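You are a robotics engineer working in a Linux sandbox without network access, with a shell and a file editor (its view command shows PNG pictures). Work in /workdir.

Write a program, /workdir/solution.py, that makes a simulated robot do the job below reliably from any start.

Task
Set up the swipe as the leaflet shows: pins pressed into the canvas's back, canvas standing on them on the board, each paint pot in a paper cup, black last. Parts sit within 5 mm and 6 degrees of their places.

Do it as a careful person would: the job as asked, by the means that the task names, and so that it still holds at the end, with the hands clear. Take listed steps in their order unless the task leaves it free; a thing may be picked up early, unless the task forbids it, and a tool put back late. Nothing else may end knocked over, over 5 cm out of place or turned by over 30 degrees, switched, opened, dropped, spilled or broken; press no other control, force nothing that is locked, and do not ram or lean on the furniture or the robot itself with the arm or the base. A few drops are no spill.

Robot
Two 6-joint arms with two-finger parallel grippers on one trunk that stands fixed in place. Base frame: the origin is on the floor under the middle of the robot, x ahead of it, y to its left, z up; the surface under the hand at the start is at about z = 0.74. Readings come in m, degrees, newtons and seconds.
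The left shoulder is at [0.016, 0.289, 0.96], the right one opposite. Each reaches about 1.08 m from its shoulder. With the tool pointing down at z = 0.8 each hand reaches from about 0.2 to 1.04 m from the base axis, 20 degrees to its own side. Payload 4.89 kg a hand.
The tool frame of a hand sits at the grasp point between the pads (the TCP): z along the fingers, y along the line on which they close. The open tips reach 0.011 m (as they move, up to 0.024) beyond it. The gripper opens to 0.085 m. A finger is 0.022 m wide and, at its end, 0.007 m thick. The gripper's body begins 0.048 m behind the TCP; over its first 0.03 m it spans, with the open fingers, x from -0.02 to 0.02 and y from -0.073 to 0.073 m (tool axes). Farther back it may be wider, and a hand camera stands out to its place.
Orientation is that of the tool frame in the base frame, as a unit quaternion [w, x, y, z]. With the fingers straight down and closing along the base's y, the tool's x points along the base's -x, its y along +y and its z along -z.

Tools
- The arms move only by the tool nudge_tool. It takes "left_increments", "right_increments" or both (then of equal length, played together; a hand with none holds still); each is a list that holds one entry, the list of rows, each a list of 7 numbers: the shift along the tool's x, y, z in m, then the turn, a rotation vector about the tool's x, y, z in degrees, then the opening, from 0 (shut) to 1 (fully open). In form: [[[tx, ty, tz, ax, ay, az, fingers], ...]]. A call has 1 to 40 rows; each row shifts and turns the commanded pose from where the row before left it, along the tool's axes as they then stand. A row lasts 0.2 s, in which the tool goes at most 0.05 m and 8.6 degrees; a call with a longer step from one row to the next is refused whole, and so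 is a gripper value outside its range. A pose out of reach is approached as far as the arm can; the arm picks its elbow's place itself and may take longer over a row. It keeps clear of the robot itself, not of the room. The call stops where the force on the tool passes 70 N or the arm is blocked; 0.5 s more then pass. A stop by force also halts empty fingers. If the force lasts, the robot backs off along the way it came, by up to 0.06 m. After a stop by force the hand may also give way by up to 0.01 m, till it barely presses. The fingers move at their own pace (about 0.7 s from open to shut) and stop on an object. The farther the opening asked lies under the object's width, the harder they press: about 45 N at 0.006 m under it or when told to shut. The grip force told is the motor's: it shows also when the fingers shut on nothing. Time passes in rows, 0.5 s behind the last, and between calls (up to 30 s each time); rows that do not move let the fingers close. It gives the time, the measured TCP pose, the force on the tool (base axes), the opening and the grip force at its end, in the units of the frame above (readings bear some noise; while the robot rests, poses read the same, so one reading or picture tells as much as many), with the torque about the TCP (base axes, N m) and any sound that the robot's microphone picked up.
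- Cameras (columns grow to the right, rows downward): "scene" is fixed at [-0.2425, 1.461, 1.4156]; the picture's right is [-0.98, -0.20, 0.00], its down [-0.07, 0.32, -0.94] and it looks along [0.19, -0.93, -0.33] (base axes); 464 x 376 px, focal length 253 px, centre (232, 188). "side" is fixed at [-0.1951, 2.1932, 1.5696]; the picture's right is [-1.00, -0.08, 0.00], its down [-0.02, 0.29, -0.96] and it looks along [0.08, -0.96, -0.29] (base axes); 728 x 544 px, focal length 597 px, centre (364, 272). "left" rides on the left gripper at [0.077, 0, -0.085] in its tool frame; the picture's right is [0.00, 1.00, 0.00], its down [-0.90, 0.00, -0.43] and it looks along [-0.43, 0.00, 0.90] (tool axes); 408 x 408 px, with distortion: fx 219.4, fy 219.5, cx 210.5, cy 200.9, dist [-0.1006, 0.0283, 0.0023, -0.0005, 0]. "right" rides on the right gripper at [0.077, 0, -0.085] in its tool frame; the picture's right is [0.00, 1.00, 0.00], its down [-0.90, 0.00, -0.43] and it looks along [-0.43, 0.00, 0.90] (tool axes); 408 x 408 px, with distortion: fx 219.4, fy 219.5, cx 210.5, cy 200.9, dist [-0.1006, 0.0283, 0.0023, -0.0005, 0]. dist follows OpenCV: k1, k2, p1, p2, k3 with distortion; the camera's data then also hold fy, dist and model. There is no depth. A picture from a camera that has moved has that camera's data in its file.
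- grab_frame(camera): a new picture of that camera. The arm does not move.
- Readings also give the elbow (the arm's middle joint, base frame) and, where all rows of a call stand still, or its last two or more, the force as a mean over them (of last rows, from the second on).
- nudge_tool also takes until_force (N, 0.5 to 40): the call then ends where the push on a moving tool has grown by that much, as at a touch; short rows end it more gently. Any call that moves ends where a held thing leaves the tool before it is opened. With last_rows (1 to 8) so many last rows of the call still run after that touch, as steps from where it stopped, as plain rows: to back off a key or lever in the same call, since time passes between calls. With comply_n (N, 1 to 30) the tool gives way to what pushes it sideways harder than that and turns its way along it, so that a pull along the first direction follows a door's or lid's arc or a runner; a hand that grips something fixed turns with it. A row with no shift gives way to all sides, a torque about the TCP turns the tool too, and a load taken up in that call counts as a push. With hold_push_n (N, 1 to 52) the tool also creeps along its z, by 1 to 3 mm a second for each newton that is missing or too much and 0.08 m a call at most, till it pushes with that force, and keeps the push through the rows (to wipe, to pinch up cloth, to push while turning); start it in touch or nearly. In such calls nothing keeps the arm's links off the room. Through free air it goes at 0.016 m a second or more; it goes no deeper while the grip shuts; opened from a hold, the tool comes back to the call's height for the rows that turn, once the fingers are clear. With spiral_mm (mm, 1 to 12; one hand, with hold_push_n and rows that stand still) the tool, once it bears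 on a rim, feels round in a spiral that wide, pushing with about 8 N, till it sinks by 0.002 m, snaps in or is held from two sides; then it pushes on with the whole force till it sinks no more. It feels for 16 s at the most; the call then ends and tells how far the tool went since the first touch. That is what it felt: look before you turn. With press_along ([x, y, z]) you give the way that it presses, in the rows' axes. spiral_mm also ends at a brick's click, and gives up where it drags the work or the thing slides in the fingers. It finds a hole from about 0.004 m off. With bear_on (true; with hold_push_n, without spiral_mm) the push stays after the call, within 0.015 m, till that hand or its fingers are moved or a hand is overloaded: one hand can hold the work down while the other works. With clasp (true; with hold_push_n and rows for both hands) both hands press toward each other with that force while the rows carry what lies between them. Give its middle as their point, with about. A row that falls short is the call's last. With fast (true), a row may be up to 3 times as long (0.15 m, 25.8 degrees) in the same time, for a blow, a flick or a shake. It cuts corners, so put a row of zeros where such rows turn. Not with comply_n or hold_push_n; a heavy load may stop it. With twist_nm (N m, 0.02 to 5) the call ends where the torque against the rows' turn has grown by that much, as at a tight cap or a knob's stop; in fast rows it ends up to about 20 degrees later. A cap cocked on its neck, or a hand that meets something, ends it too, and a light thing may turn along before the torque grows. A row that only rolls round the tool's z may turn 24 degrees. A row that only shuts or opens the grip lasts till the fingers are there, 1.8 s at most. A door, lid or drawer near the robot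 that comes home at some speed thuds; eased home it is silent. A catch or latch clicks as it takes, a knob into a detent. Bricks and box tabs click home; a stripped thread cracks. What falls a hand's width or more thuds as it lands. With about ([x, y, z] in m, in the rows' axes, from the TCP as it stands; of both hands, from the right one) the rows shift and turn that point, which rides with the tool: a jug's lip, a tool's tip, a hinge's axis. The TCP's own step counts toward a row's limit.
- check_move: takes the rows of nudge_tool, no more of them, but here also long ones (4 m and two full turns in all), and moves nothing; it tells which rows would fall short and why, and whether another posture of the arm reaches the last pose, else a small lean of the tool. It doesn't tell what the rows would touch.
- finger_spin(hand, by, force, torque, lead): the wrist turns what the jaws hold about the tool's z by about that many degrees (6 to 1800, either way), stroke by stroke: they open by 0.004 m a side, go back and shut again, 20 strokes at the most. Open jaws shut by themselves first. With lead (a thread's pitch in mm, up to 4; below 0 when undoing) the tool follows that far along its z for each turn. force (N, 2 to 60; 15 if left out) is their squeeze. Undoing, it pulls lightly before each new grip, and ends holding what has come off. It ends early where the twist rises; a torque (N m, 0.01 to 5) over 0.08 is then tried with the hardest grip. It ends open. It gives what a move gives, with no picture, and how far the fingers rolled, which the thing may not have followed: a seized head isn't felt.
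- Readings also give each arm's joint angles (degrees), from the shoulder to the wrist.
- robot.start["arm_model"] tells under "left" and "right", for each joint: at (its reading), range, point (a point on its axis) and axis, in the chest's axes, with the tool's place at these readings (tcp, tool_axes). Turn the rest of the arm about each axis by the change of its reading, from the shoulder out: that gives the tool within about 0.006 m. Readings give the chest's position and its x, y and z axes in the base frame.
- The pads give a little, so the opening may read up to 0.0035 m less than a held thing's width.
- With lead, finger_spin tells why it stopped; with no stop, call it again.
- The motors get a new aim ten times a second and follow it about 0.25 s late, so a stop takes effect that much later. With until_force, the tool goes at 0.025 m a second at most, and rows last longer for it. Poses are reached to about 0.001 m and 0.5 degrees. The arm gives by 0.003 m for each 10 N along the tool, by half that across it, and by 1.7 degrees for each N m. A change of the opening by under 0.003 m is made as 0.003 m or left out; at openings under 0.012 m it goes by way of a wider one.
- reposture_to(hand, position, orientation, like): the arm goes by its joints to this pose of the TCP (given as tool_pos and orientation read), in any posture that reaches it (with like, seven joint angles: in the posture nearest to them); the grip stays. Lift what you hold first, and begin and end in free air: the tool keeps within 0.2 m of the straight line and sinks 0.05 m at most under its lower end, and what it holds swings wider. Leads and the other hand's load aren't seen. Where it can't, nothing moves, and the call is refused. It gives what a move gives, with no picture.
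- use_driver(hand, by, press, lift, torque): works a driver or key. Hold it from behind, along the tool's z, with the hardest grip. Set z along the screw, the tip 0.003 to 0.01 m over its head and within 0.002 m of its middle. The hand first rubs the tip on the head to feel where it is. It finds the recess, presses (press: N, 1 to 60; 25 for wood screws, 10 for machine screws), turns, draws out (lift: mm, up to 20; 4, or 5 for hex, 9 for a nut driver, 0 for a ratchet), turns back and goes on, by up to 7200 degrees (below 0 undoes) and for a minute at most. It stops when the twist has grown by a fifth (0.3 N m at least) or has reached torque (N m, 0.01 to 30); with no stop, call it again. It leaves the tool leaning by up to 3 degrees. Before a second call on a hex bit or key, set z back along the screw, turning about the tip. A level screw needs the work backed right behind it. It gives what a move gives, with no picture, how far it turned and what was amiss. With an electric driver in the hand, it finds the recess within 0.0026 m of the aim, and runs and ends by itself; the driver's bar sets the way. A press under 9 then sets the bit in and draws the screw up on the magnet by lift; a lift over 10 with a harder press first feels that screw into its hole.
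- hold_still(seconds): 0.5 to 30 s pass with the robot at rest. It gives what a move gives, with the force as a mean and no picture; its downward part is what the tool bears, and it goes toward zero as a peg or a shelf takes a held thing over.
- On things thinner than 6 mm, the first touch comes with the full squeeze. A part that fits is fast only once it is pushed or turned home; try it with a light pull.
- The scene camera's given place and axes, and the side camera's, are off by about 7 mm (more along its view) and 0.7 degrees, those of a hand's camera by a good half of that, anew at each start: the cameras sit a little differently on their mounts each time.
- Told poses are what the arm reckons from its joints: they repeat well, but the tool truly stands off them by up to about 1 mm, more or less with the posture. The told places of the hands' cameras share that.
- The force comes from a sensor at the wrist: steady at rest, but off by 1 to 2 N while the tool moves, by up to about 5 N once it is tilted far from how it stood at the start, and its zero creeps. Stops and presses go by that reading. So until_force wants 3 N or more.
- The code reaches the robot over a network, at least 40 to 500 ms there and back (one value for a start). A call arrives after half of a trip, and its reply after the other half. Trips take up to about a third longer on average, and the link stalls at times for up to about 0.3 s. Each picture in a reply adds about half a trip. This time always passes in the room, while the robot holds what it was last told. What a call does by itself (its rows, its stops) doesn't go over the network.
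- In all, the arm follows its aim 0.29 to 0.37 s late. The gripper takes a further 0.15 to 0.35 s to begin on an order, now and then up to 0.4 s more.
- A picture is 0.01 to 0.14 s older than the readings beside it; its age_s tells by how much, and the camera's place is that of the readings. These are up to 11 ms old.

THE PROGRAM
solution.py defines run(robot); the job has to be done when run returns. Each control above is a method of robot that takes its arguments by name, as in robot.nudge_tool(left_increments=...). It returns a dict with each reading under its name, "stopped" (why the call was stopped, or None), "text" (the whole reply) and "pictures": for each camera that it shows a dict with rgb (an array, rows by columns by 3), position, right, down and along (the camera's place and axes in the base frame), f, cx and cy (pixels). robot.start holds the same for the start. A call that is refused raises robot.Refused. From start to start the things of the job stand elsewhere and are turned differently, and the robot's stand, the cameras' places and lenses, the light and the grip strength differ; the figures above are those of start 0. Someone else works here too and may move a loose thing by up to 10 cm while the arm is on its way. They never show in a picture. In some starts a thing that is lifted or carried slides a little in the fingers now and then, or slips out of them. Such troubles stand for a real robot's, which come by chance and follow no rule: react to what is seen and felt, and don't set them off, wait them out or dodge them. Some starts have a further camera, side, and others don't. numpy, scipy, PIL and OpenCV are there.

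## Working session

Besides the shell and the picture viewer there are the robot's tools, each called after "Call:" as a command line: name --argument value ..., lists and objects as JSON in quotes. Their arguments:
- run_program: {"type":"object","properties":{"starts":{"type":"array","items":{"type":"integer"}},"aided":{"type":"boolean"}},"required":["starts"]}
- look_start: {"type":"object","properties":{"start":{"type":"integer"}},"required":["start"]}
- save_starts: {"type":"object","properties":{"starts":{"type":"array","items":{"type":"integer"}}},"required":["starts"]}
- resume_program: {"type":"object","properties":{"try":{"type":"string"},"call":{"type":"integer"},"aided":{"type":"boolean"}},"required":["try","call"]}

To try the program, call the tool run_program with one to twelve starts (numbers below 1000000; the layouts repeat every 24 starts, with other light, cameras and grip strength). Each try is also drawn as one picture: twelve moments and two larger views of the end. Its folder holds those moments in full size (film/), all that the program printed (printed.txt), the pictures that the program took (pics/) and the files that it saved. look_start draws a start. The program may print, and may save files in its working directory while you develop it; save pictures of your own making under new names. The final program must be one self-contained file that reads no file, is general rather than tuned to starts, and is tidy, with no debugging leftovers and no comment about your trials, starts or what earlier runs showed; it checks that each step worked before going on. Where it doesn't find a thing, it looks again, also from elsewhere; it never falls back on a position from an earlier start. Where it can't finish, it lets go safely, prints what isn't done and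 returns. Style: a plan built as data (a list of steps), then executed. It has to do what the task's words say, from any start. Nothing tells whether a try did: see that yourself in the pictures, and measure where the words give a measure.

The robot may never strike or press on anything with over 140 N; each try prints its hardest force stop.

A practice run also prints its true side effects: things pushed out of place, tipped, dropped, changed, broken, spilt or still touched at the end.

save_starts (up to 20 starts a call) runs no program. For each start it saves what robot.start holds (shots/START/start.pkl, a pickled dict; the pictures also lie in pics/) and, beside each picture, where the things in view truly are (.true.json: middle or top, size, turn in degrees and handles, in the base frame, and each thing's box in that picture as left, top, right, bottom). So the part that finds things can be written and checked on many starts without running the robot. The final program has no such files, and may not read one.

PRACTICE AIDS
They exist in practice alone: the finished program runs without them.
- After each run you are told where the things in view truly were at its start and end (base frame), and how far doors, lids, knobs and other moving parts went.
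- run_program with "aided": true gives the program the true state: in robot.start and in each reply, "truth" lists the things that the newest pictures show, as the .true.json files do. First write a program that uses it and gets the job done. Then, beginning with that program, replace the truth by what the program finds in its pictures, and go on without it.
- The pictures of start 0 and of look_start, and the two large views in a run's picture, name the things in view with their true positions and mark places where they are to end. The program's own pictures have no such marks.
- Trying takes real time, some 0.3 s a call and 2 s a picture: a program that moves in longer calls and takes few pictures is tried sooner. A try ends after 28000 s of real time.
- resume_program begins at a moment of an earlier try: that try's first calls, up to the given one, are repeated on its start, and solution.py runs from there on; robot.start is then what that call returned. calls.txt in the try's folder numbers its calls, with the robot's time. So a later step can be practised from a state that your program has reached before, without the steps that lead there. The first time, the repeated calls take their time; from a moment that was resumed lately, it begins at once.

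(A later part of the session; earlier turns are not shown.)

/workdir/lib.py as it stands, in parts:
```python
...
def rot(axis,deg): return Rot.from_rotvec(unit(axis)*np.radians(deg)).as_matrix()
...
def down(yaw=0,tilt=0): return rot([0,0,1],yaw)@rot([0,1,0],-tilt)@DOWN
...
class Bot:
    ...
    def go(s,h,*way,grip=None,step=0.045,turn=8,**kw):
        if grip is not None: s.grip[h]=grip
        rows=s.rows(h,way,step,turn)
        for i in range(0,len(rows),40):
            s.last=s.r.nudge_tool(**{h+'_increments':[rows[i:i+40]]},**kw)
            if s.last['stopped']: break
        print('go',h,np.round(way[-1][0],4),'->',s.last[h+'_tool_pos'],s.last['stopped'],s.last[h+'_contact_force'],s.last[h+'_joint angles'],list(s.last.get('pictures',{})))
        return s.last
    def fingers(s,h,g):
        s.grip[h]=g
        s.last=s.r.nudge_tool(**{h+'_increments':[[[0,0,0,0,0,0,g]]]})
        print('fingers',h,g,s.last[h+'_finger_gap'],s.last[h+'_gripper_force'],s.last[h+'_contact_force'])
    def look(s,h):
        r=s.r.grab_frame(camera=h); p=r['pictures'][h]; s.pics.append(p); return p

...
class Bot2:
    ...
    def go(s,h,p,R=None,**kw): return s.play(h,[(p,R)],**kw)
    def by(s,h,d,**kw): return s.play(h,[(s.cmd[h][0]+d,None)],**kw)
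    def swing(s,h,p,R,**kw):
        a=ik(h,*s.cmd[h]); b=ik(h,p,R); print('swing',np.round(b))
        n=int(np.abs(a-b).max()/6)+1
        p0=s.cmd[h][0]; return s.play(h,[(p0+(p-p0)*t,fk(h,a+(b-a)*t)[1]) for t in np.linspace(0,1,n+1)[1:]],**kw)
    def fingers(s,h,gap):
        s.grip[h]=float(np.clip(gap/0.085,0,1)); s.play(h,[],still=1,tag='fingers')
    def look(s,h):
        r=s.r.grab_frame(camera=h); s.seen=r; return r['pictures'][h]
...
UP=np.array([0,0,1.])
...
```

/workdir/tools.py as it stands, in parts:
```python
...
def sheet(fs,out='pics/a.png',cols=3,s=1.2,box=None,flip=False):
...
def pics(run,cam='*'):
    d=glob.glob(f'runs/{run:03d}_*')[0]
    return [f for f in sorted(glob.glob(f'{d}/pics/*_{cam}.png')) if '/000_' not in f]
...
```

```bash
cd /workdir; python -c "
from tools import *
sheet(['shots/%d/pics/000_%s.png'%(n,c) for n,c in [(0,'left'),(0,'right'),(8,'left'),(5,'right')]]+['runs/011_start0/pics/004_left.png','runs/011_start0/pics/040_left.png'],cols=3,s=1.25)"; ls runs/00[3-9]_start0/pics runs/010_start0/pics | grep png | tr '\n' ' '
```

```text
000_left.png 000_right.png 000_scene.png 000_side.png 005_left.png 007_left.png 009_left.png 011_left.png 014_left.png 016_left.png 018_left.png 000_left.png 000_right.png 000_scene.png 000_side.png 005_right.png 007_right.png 009_right.png 012_right.png 014_right.png 016_right.png 018_right.png 000_left.png 000_right.png 000_scene.png 000_side.png 005_left.png 009_left.png 014_left.png 016_left.png 018_left.png 021_left.png 023_left.png 028_right.png 030_right.png 035_right.png 038_right.png 041_right.png 000_left.png 000_right.png 000_scene.png 000_side.png 006_left.png 009_left.png 011_left.png 012_side.png 015_left.png 016_side.png 019_left.png 021_left.png 022_side.png 025_right.png 030_left.png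 035_left.png 040_left.png 042_right.png 043_side.png 047_left.png 048_right.png 049_side.png 000_left.png 000_right.png 000_scene.png 000_side.png 006_left.png 009_left.png 011_left.png 012_side.png 015_left.png 016_side.png 019_left.png 021_left.png 022_side.png 025_right.png 030_left.png 035_left.png 040_left.png 042_right.png 043_side.png 047_left.png 048_right.png 049_side.png 000_left.png 000_right.png 000_scene.png 000_side.png 003_left.png 006_left.png 008_left.png 011_left.png 013_left.png 017_left.png 020_left.png 022_left.png 025_left.png 027_left.png 030_left.png 051_right.png 053_right.png 056_right.png 059_right.png 062_right.png 066_right.png 069_right.png 071_right.png 074_right.png 076_right.png 026_right.png 064_left.png 065_side.png 072_left.png 078_left.png 084_left.png 088_side.png 093_left.png 094_right.png 095_side.png 027_right.png 063_left.png 064_side.png 071_left.png 077_left.png 083_left.png 087_side.png 092_left.png 093_right.png 094_side.png 
```

View /workdir/pics/a.png

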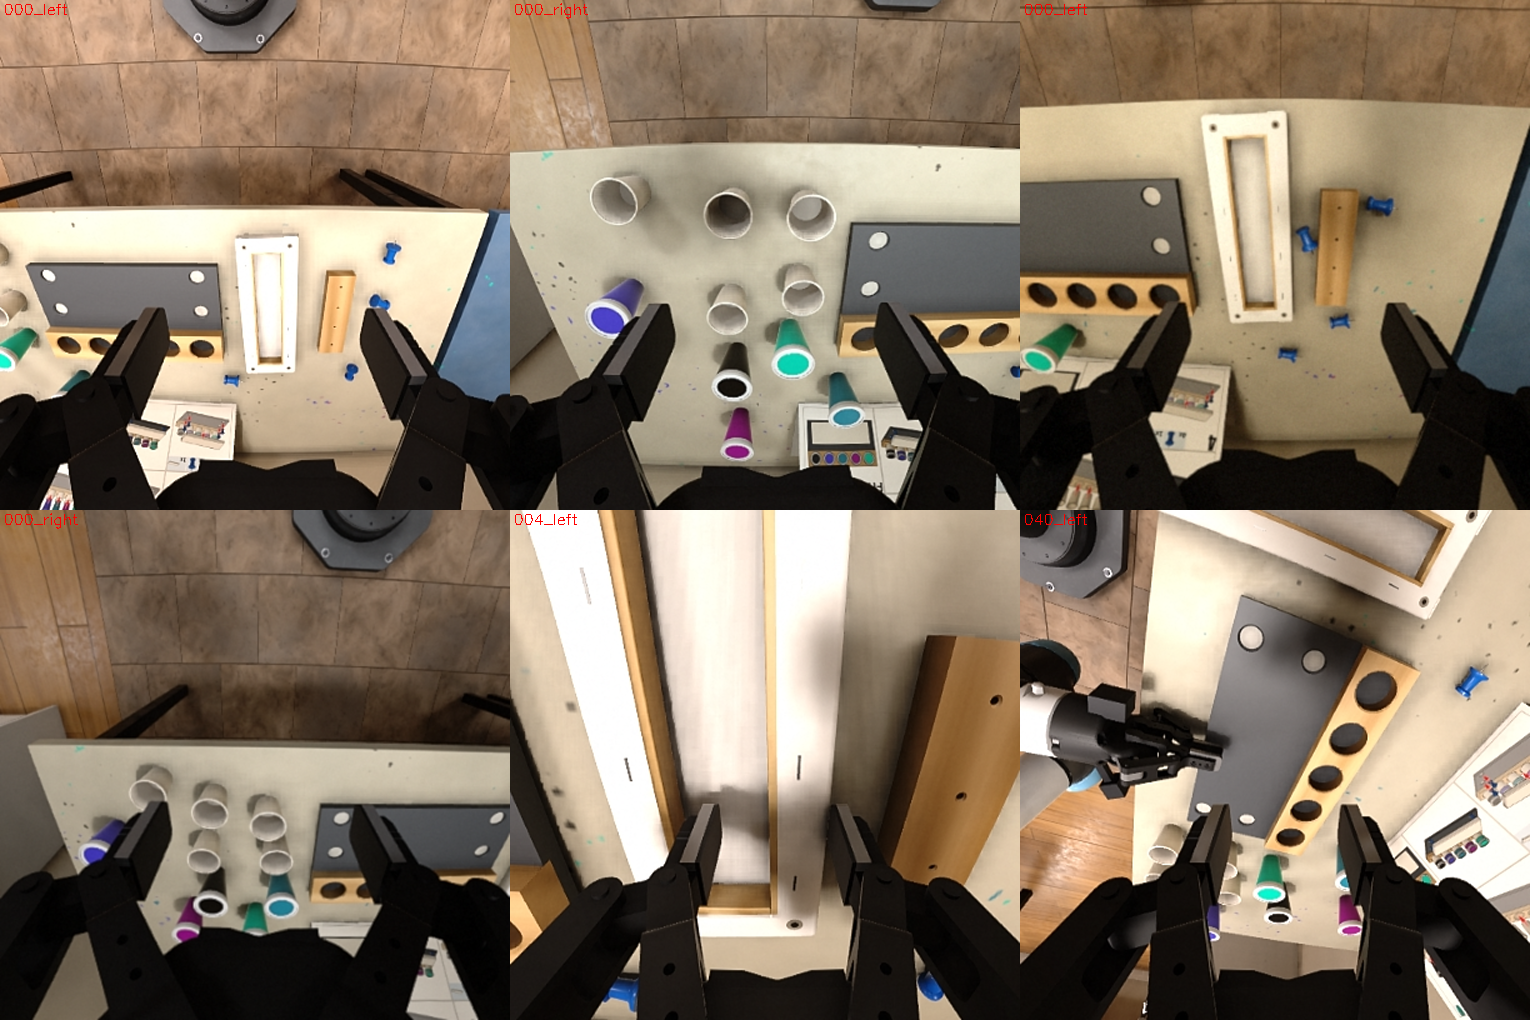

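```bash
cd /workdir; cat > main.py <<'E'
def run(robot):
    b=Bot2(robot); L,R='left','right'
    def canvas():
        r=b.r.grab_frame(camera='side')
        t=[t for t in r['truth'] if 'canvas' in t['name']][0]; print(t['centre'],t['yaw'],t['tilt']); return np.array(t['centre']),t['yaw']
    b.grip[L]=0.0
    c,yaw=canvas()
    b.swing(L,c+UP*0.1,down(yaw),still=2)
    c,yaw=canvas()
    b.go(L,c+UP*0.06,down(yaw),still=2)
    c,yaw=canvas()
    b.go(L,c+UP*0.005,until_force=5,step=0.004,still=2); b.look(L)
    b.go(L,c+UP*0.06)
    for d in (0.02,0.0385):
        c,yaw=canvas()
        q=c+rot(UP,yaw)@[0,d,0]
        b.go(L,q+UP*0.06); b.go(L,q+UP*0.005,until_force=5,step=0.004,still=2); b.look(L); b.go(L,q+UP*0.06)
    b.fingers(L,0.05)
    c,yaw=canvas()
    q=c+rot(UP,yaw)@[0,0.035,0]
    b.go(L,q+UP*0.06); b.go(L,q+UP*0.015,until_force=5,step=0.004,still=2); b.look(L)
    b.fingers(L,0.012); b.by(L,UP*0.05); canvas()
E
cat lib.py main.py > solution.py
```

```text
(no output)
```

Call:
run_program --starts '[0]' --aided true

```text
start 0: the program ran to its end; ended at 32 s after 26 calls; force stops 0; side effects: pour canvas is still touched; picture: runs/012_start0/film.png
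truly, at the start (base frame, m): narrow canvas middle [0.791, 0.125, 0.751], turned 2.0 degrees; small paper cup middle [0.671, -0.373, 0.768], turned 30.0 degrees; green paint pot middle [0.867, -0.389, 0.778], turned 8.0 degrees; small paper cup middle [0.668, -0.463, 0.768], turned -8.0 degrees; magenta paint pot middle [1.085, -0.479, 0.778], turned 164.0 degrees; small paper cup middle [0.65, -0.586, 0.768], turned -18.0 degrees; teal paint pot middle [0.987, -0.301, 0.778], turned 106.0 degrees; small paper cup middle [0.774, -0.378, 0.768], turned 24.0 degrees; violet paint pot middle [0.794, -0.622, 0.778], turned -32.0 degrees; small paper cup middle [0.806, -0.474, 0.768], turned -16.0 degrees; black paint pot middle [0.914, -0.474, 0.778], turned -4.0 degrees; blue push pin middle [0.769, 0.328, 0.752], turned 136.0 degrees; blue push pin middle [0.663, 0.333, 0.752], turned 69.0 degrees; blue push pin middle [0.951, 0.306, 0.752], turned 69.0 degrees; blue push pin middle [0.979, 0.052, 0.752], turned -167.0 degrees; pouring board middle [0.796, -0.14, 0.757], turned -90.0 degrees
truly, at the end (base frame, m): narrow canvas middle [0.791, 0.124, 0.798], turned 2.0 degrees; small paper cup middle [0.671, -0.373, 0.768], turned 30.0 degrees; green paint pot middle [0.867, -0.389, 0.778], turned 8.0 degrees; small paper cup middle [0.668, -0.463, 0.768], turned -8.0 degrees; magenta paint pot middle [1.085, -0.479, 0.778], turned 164.0 degrees; small paper cup middle [0.65, -0.586, 0.768], turned -18.0 degrees; teal paint pot middle [0.987, -0.301, 0.778], turned 106.0 degrees; small paper cup middle [0.774, -0.378, 0.768], turned 24.0 degrees; violet paint pot middle [0.794, -0.622, 0.778], turned -32.0 degrees; small paper cup middle [0.806, -0.474, 0.768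], turned -16.0 degrees; black paint pot middle [0.914, -0.474, 0.778], turned -4.0 degrees; blue push pin middle [0.769, 0.328, 0.752], turned 136.0 degrees; blue push pin middle [0.663, 0.333, 0.752], turned 69.0 degrees; blue push pin middle [0.951, 0.306, 0.752], turned 69.0 degrees; blue push pin middle [0.979, 0.052, 0.752], turned -167.0 degrees; pin block middle [0.797, 0.25, 0.75], turned -90.0 degrees
[0.791, 0.125, 0.751] 2.0 0
swing [ 12.  48.   0.  65. 113.  90.  14.]
4.3 go left [0.791, 0.1247, 0.8502] err [ 0.  -0.3 -0.8] [-0.1 -0.  -0.1] F [0.0, -0.1, -0.6] T [0.02, 0.01, -0.01] gap 0.0 35.9  
[0.791, 0.125, 0.751] 2.0 0
6.1 go left [0.7907, 0.1246, 0.8102] err [-0.3 -0.4 -0.8] [-0.1 -0.  -0.1] F [-0.4, 0.8, -1.2] T [-0.1, -0.04, 0.0] gap 0.0 35.6  
[0.791, 0.125, 0.751] 2.0 0
9.7 go left [0.7909, 0.1249, 0.7706] err [-0.1 -0.1 14.6] [-0.1 -0.  -0.1] F [0.5, -0.2, 0.3] T [0.04, 0.09, 0.01] gap 0.0 35.0 stopped in row 13 (left hand): the force on the tool changed 
11.1 go left [0.791, 0.1251, 0.8102] err [ 0.   0.1 -0.8] [0. 0. 0.] F [0.2, 0.3, -0.9] T [-0.02, 0.05, 0.01] gap 0.0 35.5  
[0.791, 0.125, 0.751] 2.0 0
12.4 go left [0.7901, 0.1446, 0.8112] err [-0.2 -0.4  0.2] [-0.1 -0.  -0. ] F [-0.3, -1.2, -0.8] T [0.18, -0.04, -0.01] gap 0.0 35.3  
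14.9 go left [0.7897, 0.1446, 0.7856] err [-0.6 -0.4 29.6] [0. 0. 0.] F [-0.2, 0.2, 0.6] T [-0.02, 0.05, 0.0] gap 0.0 35.7 stopped in row 9 (left hand): the force on the tool changed  
16.3 go left [0.7906, 0.145, 0.8107] err [ 0.3  0.  -0.3] [0. 0. 0.] F [-0.5, -0.1, -0.8] T [0.04, -0.06, 0.0] gap 0.0 35.4  
[0.791, 0.125, 0.751] 2.0 0
17.7 go left [0.7898, 0.1636, 0.8109] err [ 0.1  0.1 -0.1] [-0.1 -0.  -0. ] F [-0.6, 0.0, -1.2] T [0.01, -0.08, 0.0] gap 0.0 35.7  
20.2 go left [0.79, 0.1634, 0.7856] err [ 0.3 -0.1 29.6] [0. 0. 0.] F [-0.3, 0.4, 0.4] T [-0.04, -0.02, -0.01] gap 0.0 35.4 stopped in row 9 (left hand): the force on the tool changed  
21.7 go left [0.7895, 0.1636, 0.8105] err [-0.2  0.1 -0.5] [0. 0. 0.] F [0.1, 0.3, -0.9] T [-0.02, 0.04, -0.01] gap 0.0 35.8  
23.4 fingers left [0.7895, 0.1636, 0.8112] err [-0.2  0.1  0.2] [0. 0. 0.] F [0.0, 0.2, -1.0] T [0.0, 0.02, -0.01] gap 0.05 0.0  
[0.791, 0.125, 0.751] 2.0 0
24.8 go left [0.7903, 0.1604, 0.8111] err [0.5 0.4 0.1] [0. 0. 0.] F [-0.5, -0.7, -0.8] T [0.11, -0.06, 0.0] gap 0.05 0.1  
28.3 go left [0.7899, 0.1602, 0.7678] err [0.1 0.2 1.8] [0. 0. 0.] F [-0.6, 0.1, 0.5] T [0.01, -0.07, 0.01] gap 0.05 0.0 stopped in row 14 (left hand): the force on the tool changed 
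30.2 fingers left [0.7902, 0.1603, 0.7703] err [0.3 0.1 2.5] [-0.1 -0.1 -0.1] F [-0.8, 0.7, 4.5] T [-0.01, 0.16, -0.07] gap 0.0279 45.1  
31.5 go left [0.79, 0.1604, 0.8174] err [ 0.1  0.2 -0.4] [ 0.1  0.  -0. ] F [0.1, 0.2, -2.4] T [0.06, 0.03, 0.01] gap 0.0279 45.1  
[0.791, 0.124, 0.798] 2.0 0
```

```bash
cd /workdir; cat > main.py <<'E'
def run(robot):
    b=Bot2(robot); L,R='left','right'
    def near(name,q):
        r=b.r.grab_frame(camera='side')
        t=min([t for t in r['truth'] if name in t['name']],key=lambda t:np.linalg.norm(np.array(t['centre'][:2])-q[:2])); print('    ',name,t['centre'],t['tilt'],t['size']); return np.array(t['centre'])
    b.swing(L,np.array([0.55,0.45,1.05]),down(0))
    def move(name,c,top,well,topw,gaps,yaw0,yaw1,tilt,deep,tip):
        c=near(name,np.array(c)); Q=down(yaw0,tilt); Q1=down(yaw1,tilt)
        b.grip[R]=0.075/0.085
        g=np.array([c[0],c[1],top-deep]); p=g-Q[:,2]*tip
        b.swing(R,p+UP*0.1,Q); b.go(R,p,still=2); b.look(R)
        for gap in gaps: b.fingers(R,gap)
        b.by(R,UP*0.11,still=2); b.look(R); near(name,c)
        p=np.array([*well,topw-deep])-Q1[:,2]*tip
        b.swing(R,p+UP*0.085,Q1,still=2); b.look(R); near(name,p)
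        b.go(R,p+UP*0.02,still=1)
        b.go(R,p-UP*0.006,until_force=3,step=0.003); near(name,p)
        b.fingers(R,0.072); b.by(R,UP*0.08,still=2); b.look(R); near(name,p)
    move('cup',(0.671,-0.373),0.795,(0.865,-0.072),0.811,(0.058,0.055,0.052,0.049),-45,0,20,0.002,0.008)
    move('cup',(0.774,-0.378),0.795,(0.865,-0.14),0.811,(0.051,),-90,-90,0,0.002,0.004)
    move('green',(0.867,-0.389),0.816,(0.865,-0.072),0.835,(0.061,0.058,0.055,0.052),0,20,25,0.0025,0.008)
    move('black',(0.914,-0.474),0.816,(0.865,-0.14),0.835,(0.054,),-60,-90,0,0.0025,0.006)
E
cat lib.py main.py > solution.py
```

```text
(no output)
```

Call:
run_program --starts '[0]' --aided true

```text
start 0: the program ran to its end; ended at 102 s after 79 calls; force stops 0; side effects: none; picture: runs/013_start0/film.png
truly, at the start (base frame, m): narrow canvas middle [0.791, 0.125, 0.751], turned 2.0 degrees; small paper cup middle [0.671, -0.373, 0.768], turned 30.0 degrees; green paint pot middle [0.867, -0.389, 0.778], turned 8.0 degrees; small paper cup middle [0.668, -0.463, 0.768], turned -8.0 degrees; magenta paint pot middle [1.085, -0.479, 0.778], turned 164.0 degrees; small paper cup middle [0.65, -0.586, 0.768], turned -18.0 degrees; teal paint pot middle [0.987, -0.301, 0.778], turned 106.0 degrees; small paper cup middle [0.774, -0.378, 0.768], turned 24.0 degrees; violet paint pot middle [0.794, -0.622, 0.778], turned -32.0 degrees; small paper cup middle [0.806, -0.474, 0.768], turned -16.0 degrees; black paint pot middle [0.914, -0.474, 0.778], turned -4.0 degrees; blue push pin middle [0.769, 0.328, 0.752], turned 136.0 degrees; blue push pin middle [0.663, 0.333, 0.752], turned 69.0 degrees; blue push pin middle [0.951, 0.306, 0.752], turned 69.0 degrees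; blue push pin middle [0.979, 0.052, 0.752], turned -167.0 degrees; pouring board middle [0.796, -0.14, 0.757], turned -90.0 degrees
truly, at the end (base frame, m): narrow canvas middle [0.791, 0.125, 0.751], turned 2.0 degrees; small paper cup middle [0.865, -0.071, 0.779], turned 77.0 degrees; green paint pot middle [0.865, -0.071, 0.795], turned 28.0 degrees; small paper cup middle [0.668, -0.463, 0.768], turned -8.0 degrees; magenta paint pot middle [1.085, -0.479, 0.778], turned 164.0 degrees; small paper cup middle [0.65, -0.586, 0.768], turned -18.0 degrees; teal paint pot middle [0.987, -0.301, 0.778], turned 106.0 degrees; small paper cup middle [0.864, -0.14, 0.779], turned 25.0 degrees; violet paint pot middle [0.794, -0.622, 0.778], turned -32.0 degrees; small paper cup middle [0.806, -0.474, 0.768], turned -16.0 degrees; black paint pot middle [0.865, -0.14, 0.795], turned -34.0 degrees; blue push pin middle [0.769, 0.328, 0.752], turned 136.0 degrees; blue push pin middle [0.663, 0.333, 0.752], turned 69.0 degrees; blue push pin middle [0.951, 0.306, 0.752], turned 69.0 degrees; blue push pin middle [0.979, 0.052, 0.752], turned -167.0 degrees; pouring board middle [0.796, -0.14, 0.757], turned -90.0 degrees
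err [-0.5  0.8  0.4] [ 0.1 -0.2 -0. ] F [0.1, -0.2, -0.2] T [0.02, 0.09, 0.02] gap 0.0571 26.0  
     green [0.865, -0.071, 0.882] 0 [0.058, 0.058, 0.076]
71.7 go right [0.8613, -0.0726, 0.8601] err [-0.5  0.6  0.3] [ 0.1 -0.1 -0. ] F [0.2, 0.1, -0.1] T [-0.02, 0.12, 0.0] gap 0.0571 26.0  
74.4 go right [0.8615, -0.0724, 0.8378] err [-0.3  0.8  4. ] [ 0.1 -0.2 -0. ] F [0.3, -0.1, 1.9] T [0.01, 0.13, 0.02] gap 0.0571 25.7 stopped in row 9 (right hand): the force on the tool changed 
     green [0.865, -0.071, 0.795] 0 [0.058, 0.058, 0.076]
76.2 fingers right [0.8615, -0.0724, 0.8378] err [0. 0. 0.] [0. 0. 0.] F [0.2, -0.2, 1.2] T [0.02, 0.13, 0.02] gap 0.0725 0.2  
77.8 go right [0.8616, -0.0725, 0.9178] err [ 0.1 -0.1  0. ] [0. 0. 0.] F [0.1, 0.1, 0.5] T [-0.01, 0.07, -0.01] gap 0.0725 0.0  
     green [0.865, -0.071, 0.795] 0 [0.058, 0.058, 0.076]
     black [0.914, -0.474, 0.778] 0 [0.058, 0.058, 0.076]
swing [-13.  57.   0.  38.  95.  90.  47.]
83.3 go right [0.9148, -0.4739, 0.9203] err [0.8 0.1 0.8] [-0.1  0.1  0.4] F [-0.1, -0.1, 1.0] T [0.03, 0.02, -0.01] gap 0.0752 0.1  
85.1 go right [0.9148, -0.4742, 0.8204] err [ 0.8 -0.2  0.9] [-0.1  0.1  0.4] F [-0.2, 0.2, 0.7] T [-0.02, -0.02, 0.0] gap 0.0752 0.1  
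86.9 fingers right [0.9149, -0.474, 0.8204] err [0.9 0.  0.9] [-0.1  0.1 -0.1] F [-0.1, 0.0, 0.4] T [0.01, 0.0, 0.0] gap 0.0575 17.1  
88.8 go right [0.9152, -0.4739, 0.9304] err [1.2 0.1 0.9] [-0.1  0.1 -0. ] F [0.0, 0.1, -0.3] T [0.01, 0.0, 0.0] gap 0.0575 17.6  
     black [0.915, -0.474, 0.888] 0 [0.058, 0.058, 0.076]
swing [ 10.  56.   0.  39.  95.  90. 100.]
92.5 go right [0.8651, -0.1399, 0.9233] err [ 0.1  0.1 -0.2] [-0.   0.2  0.4] F [0.2, -0.4, -0.9] T [0.07, 0.02, -0.01] gap 0.0575 17.1  
     black [0.865, -0.139, 0.881] 0 [0.058, 0.058, 0.076]
94.6 go right [0.8649, -0.14, 0.8581] err [-0.1  0.  -0.4] [-0.   0.2  0.4] F [0.4, 0.5, -0.2] T [-0.04, 0.07, 0.01] gap 0.0575 16.9  
97.3 go right [0.8652, -0.1397, 0.8371] err [0.2 0.3 4.6] [-0.   0.2  0.4] F [-0.1, 0.3, 1.8] T [-0.02, -0.05, 0.0] gap 0.0575 17.1 stopped in row 9 (right hand): the force on the tool changed 
     black [0.865, -0.14, 0.795] 0 [0.058, 0.058, 0.076]
99.1 fingers right [0.8652, -0.1398, 0.8371] err [ 0.  -0.1  0. ] [0. 0. 0.] F [-0.2, 0.1, 0.4] T [-0.01, -0.03, 0.0] gap 0.072 0.0  
100.8 go right [0.8649, -0.1398, 0.9167] err [-0.3 -0.1 -0.4] [0. 0. 0.] F [0.4, 0.4, 0.3] T [-0.04, 0.04, 0.0] gap 0.072 0.0  
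     black [0.865, -0.14, 0.795] 0 [0.058, 0.058, 0.076]
```

```bash
cd /workdir; head -52 runs/013_start0/printed.txt | sed -E 's/err .*\] F/F/; s/T \[[^]]*\]//' | cut -c1-130; python -c "
from tools import *
sheet(pics(13,'right'),cols=4,s=0.95)"
```

```text
swing [-19.  -1.   0. 105. 104.  90. -19.]
3.6 go left [0.55, 0.4505, 1.0505] F [0.0, -0.6, -0.8]  gap 0.0853 0.1  
     cup [0.671, -0.373, 0.768] 0 [0.054, 0.054, 0.055]
swing [ -3.  21.   0. 110. 146. 103.  40.]
6.6 go right [0.6694, -0.3713, 0.9009] F [0.1, -0.4, 0.2]  gap 0.0752 0.1  
8.4 go right [0.6692, -0.3709, 0.8002] F [0.3, -0.1, 0.4]  gap 0.0752 0.1  
10.2 fingers right [0.6691, -0.3709, 0.8003] F [0.2, -0.2, 0.3]  gap 0.0584 0.0  
11.8 fingers right [0.6691, -0.3709, 0.8003] F [0.1, -0.3, 0.2]  gap 0.0552 0.0  
13.5 fingers right [0.6691, -0.3709, 0.8004] F [0.3, -0.3, 0.4]  gap 0.0525 0.2  
15.1 fingers right [0.669, -0.371, 0.801] F [-0.1, -0.2, 1.2]  gap 0.0481 2.0  
17.0 go right [0.6684, -0.3709, 0.9103] F [0.1, -0.7, 0.1]  gap 0.0481 1.3  
     cup [0.671, -0.373, 0.877] 0 [0.054, 0.054, 0.055]
swing [ 16.  50.   0.  60. 130.  95.  15.]
20.7 go right [0.8617, -0.071, 0.9012] F [0.3, -0.1, 0.6]  gap 0.0481 1.6  
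     cup [0.864, -0.071, 0.868] 0 [0.054, 0.054, 0.055]
22.8 go right [0.8615, -0.0714, 0.8365] F [0.1, 0.0, 0.9]  gap 0.0481 1.5  
25.4 go right [0.8615, -0.0712, 0.8115] F [0.3, -0.1, 2.5]  gap 0.0481 2.0  
     cup [0.864, -0.071, 0.78] 0 [0.054, 0.054, 0.055]
27.4 fingers right [0.8615, -0.0712, 0.8113] F [0.1, 0.2, 1.2]  gap 0.0716 0.0  
29.1 go right [0.8619, -0.0711, 0.8914] F [0.0, 0.0, 0.3]  gap 0.0716 0.0  
     cup [0.864, -0.071, 0.78] 0 [0.054, 0.054, 0.055]
     cup [0.774, -0.378, 0.768] 0 [0.054, 0.054, 0.055]
swing [ -7.  36.   0.  79. 115.  90.  83.]
33.4 go right [0.7734, -0.3779, 0.8973] F [0.3, -0.4, 0.5]  gap 0.0748 0.0  
35.2 go right [0.7741, -0.3776, 0.7976] F [-0.1, 0.0, 0.5]  gap 0.0748 0.1  
37.0 fingers right [0.7741, -0.3776, 0.7979] F [0.0, 0.0, 0.8]  gap 0.0512 0.8  
38.8 go right [0.7736, -0.3774, 0.9074] F [0.1, 0.0, 0.0]  gap 0.0512 0.5  
     cup [0.773, -0.378, 0.877] 0 [0.054, 0.054, 0.055]
swing [ 10.  56.   0.  42.  98.  90. 100.]
42.2 go right [0.8645, -0.1392, 0.8978] F [0.0, -0.1, 0.5]  gap 0.0512 0.8  
     cup [0.864, -0.14, 0.868] 0 [0.054, 0.054, 0.055]
44.3 go right [0.8645, -0.1393, 0.8337] F [0.4, -0.1, 0.7]  gap 0.0512 0.7  
46.9 go right [0.8644, -0.1395, 0.8078] F [0.0, -0.4, 1.1]  gap 0.0512 1.4  
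     cup [0.864, -0.14, 0.78] 0 [0.054, 0.054, 0.055]
48.7 fingers right [0.8644, -0.1395, 0.8075] F [0.0, -0.3, 0.6]  gap 0.072 0.1  
50.4 go right [0.8642, -0.1393, 0.8876] F [0.0, -0.2, -0.1]  gap 0.072 0.0  
     cup [0.864, -0.14, 0.78] 0 [0.054, 0.054, 0.055]
     green [0.867, -0.389, 0.778] 0 [0.058, 0.058, 0.076]
swing [ -8.  38.   0.  83. 145.  86.  -8.]
55.8 go right [0.8635, -0.3886, 0.9212] F [0.7, 0.0, 0.7]  gap 0.0748 0.0  
57.7 go right [0.8631, -0.3886, 0.8209] F [0.3, -0.1, 0.6]  gap 0.0748 0.1  
59.4 fingers right [0.8631, -0.3886, 0.821] F [0.6, 0.0, 0.5]  gap 0.0609 0.0  
61.1 fingers right [0.8631, -0.3886, 0.821] F [0.2, -0.2, 0.7]  gap 0.058 0.2  
62.8 fingers right [0.8631, -0.3887, 0.8212] F [0.3, -0.3, 0.8]  gap 0.0571 16.2  
64.2 fingers right [0.8631, -0.3887, 0.8212] F [0.2, -0.3, 0.5]  gap 0.0571 25.8  
66.0 go right [0.863, -0.3886, 0.9309] F [-0.5, -0.1, -0.5]  gap 0.0571 25.8  
     green [0.867, -0.389, 0.888] 0 [0.058, 0.058, 0.076]
swing [ 14.  46.   0.  66. 138.  87.  -6.]
69.6 go right [0.8613, -0.0724, 0.9252] F [0.1, -0.2, -0.2]  gap 0.0571 26.0  
     green [0.865, -0.071, 0.882] 0 [0.058, 0.058, 0.076]
71.7 go right [0.8613, -0.0726, 0.8601] F [0.2, 0.1, -0.1]  gap 0.0571 26.0  
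74.4 go right [0.8615, -0.0724, 0.8378] F [0.3, -0.1, 1.9]  gap 0.0571 25.7 stopped in row 9 (right hand): the force on the tool c
```

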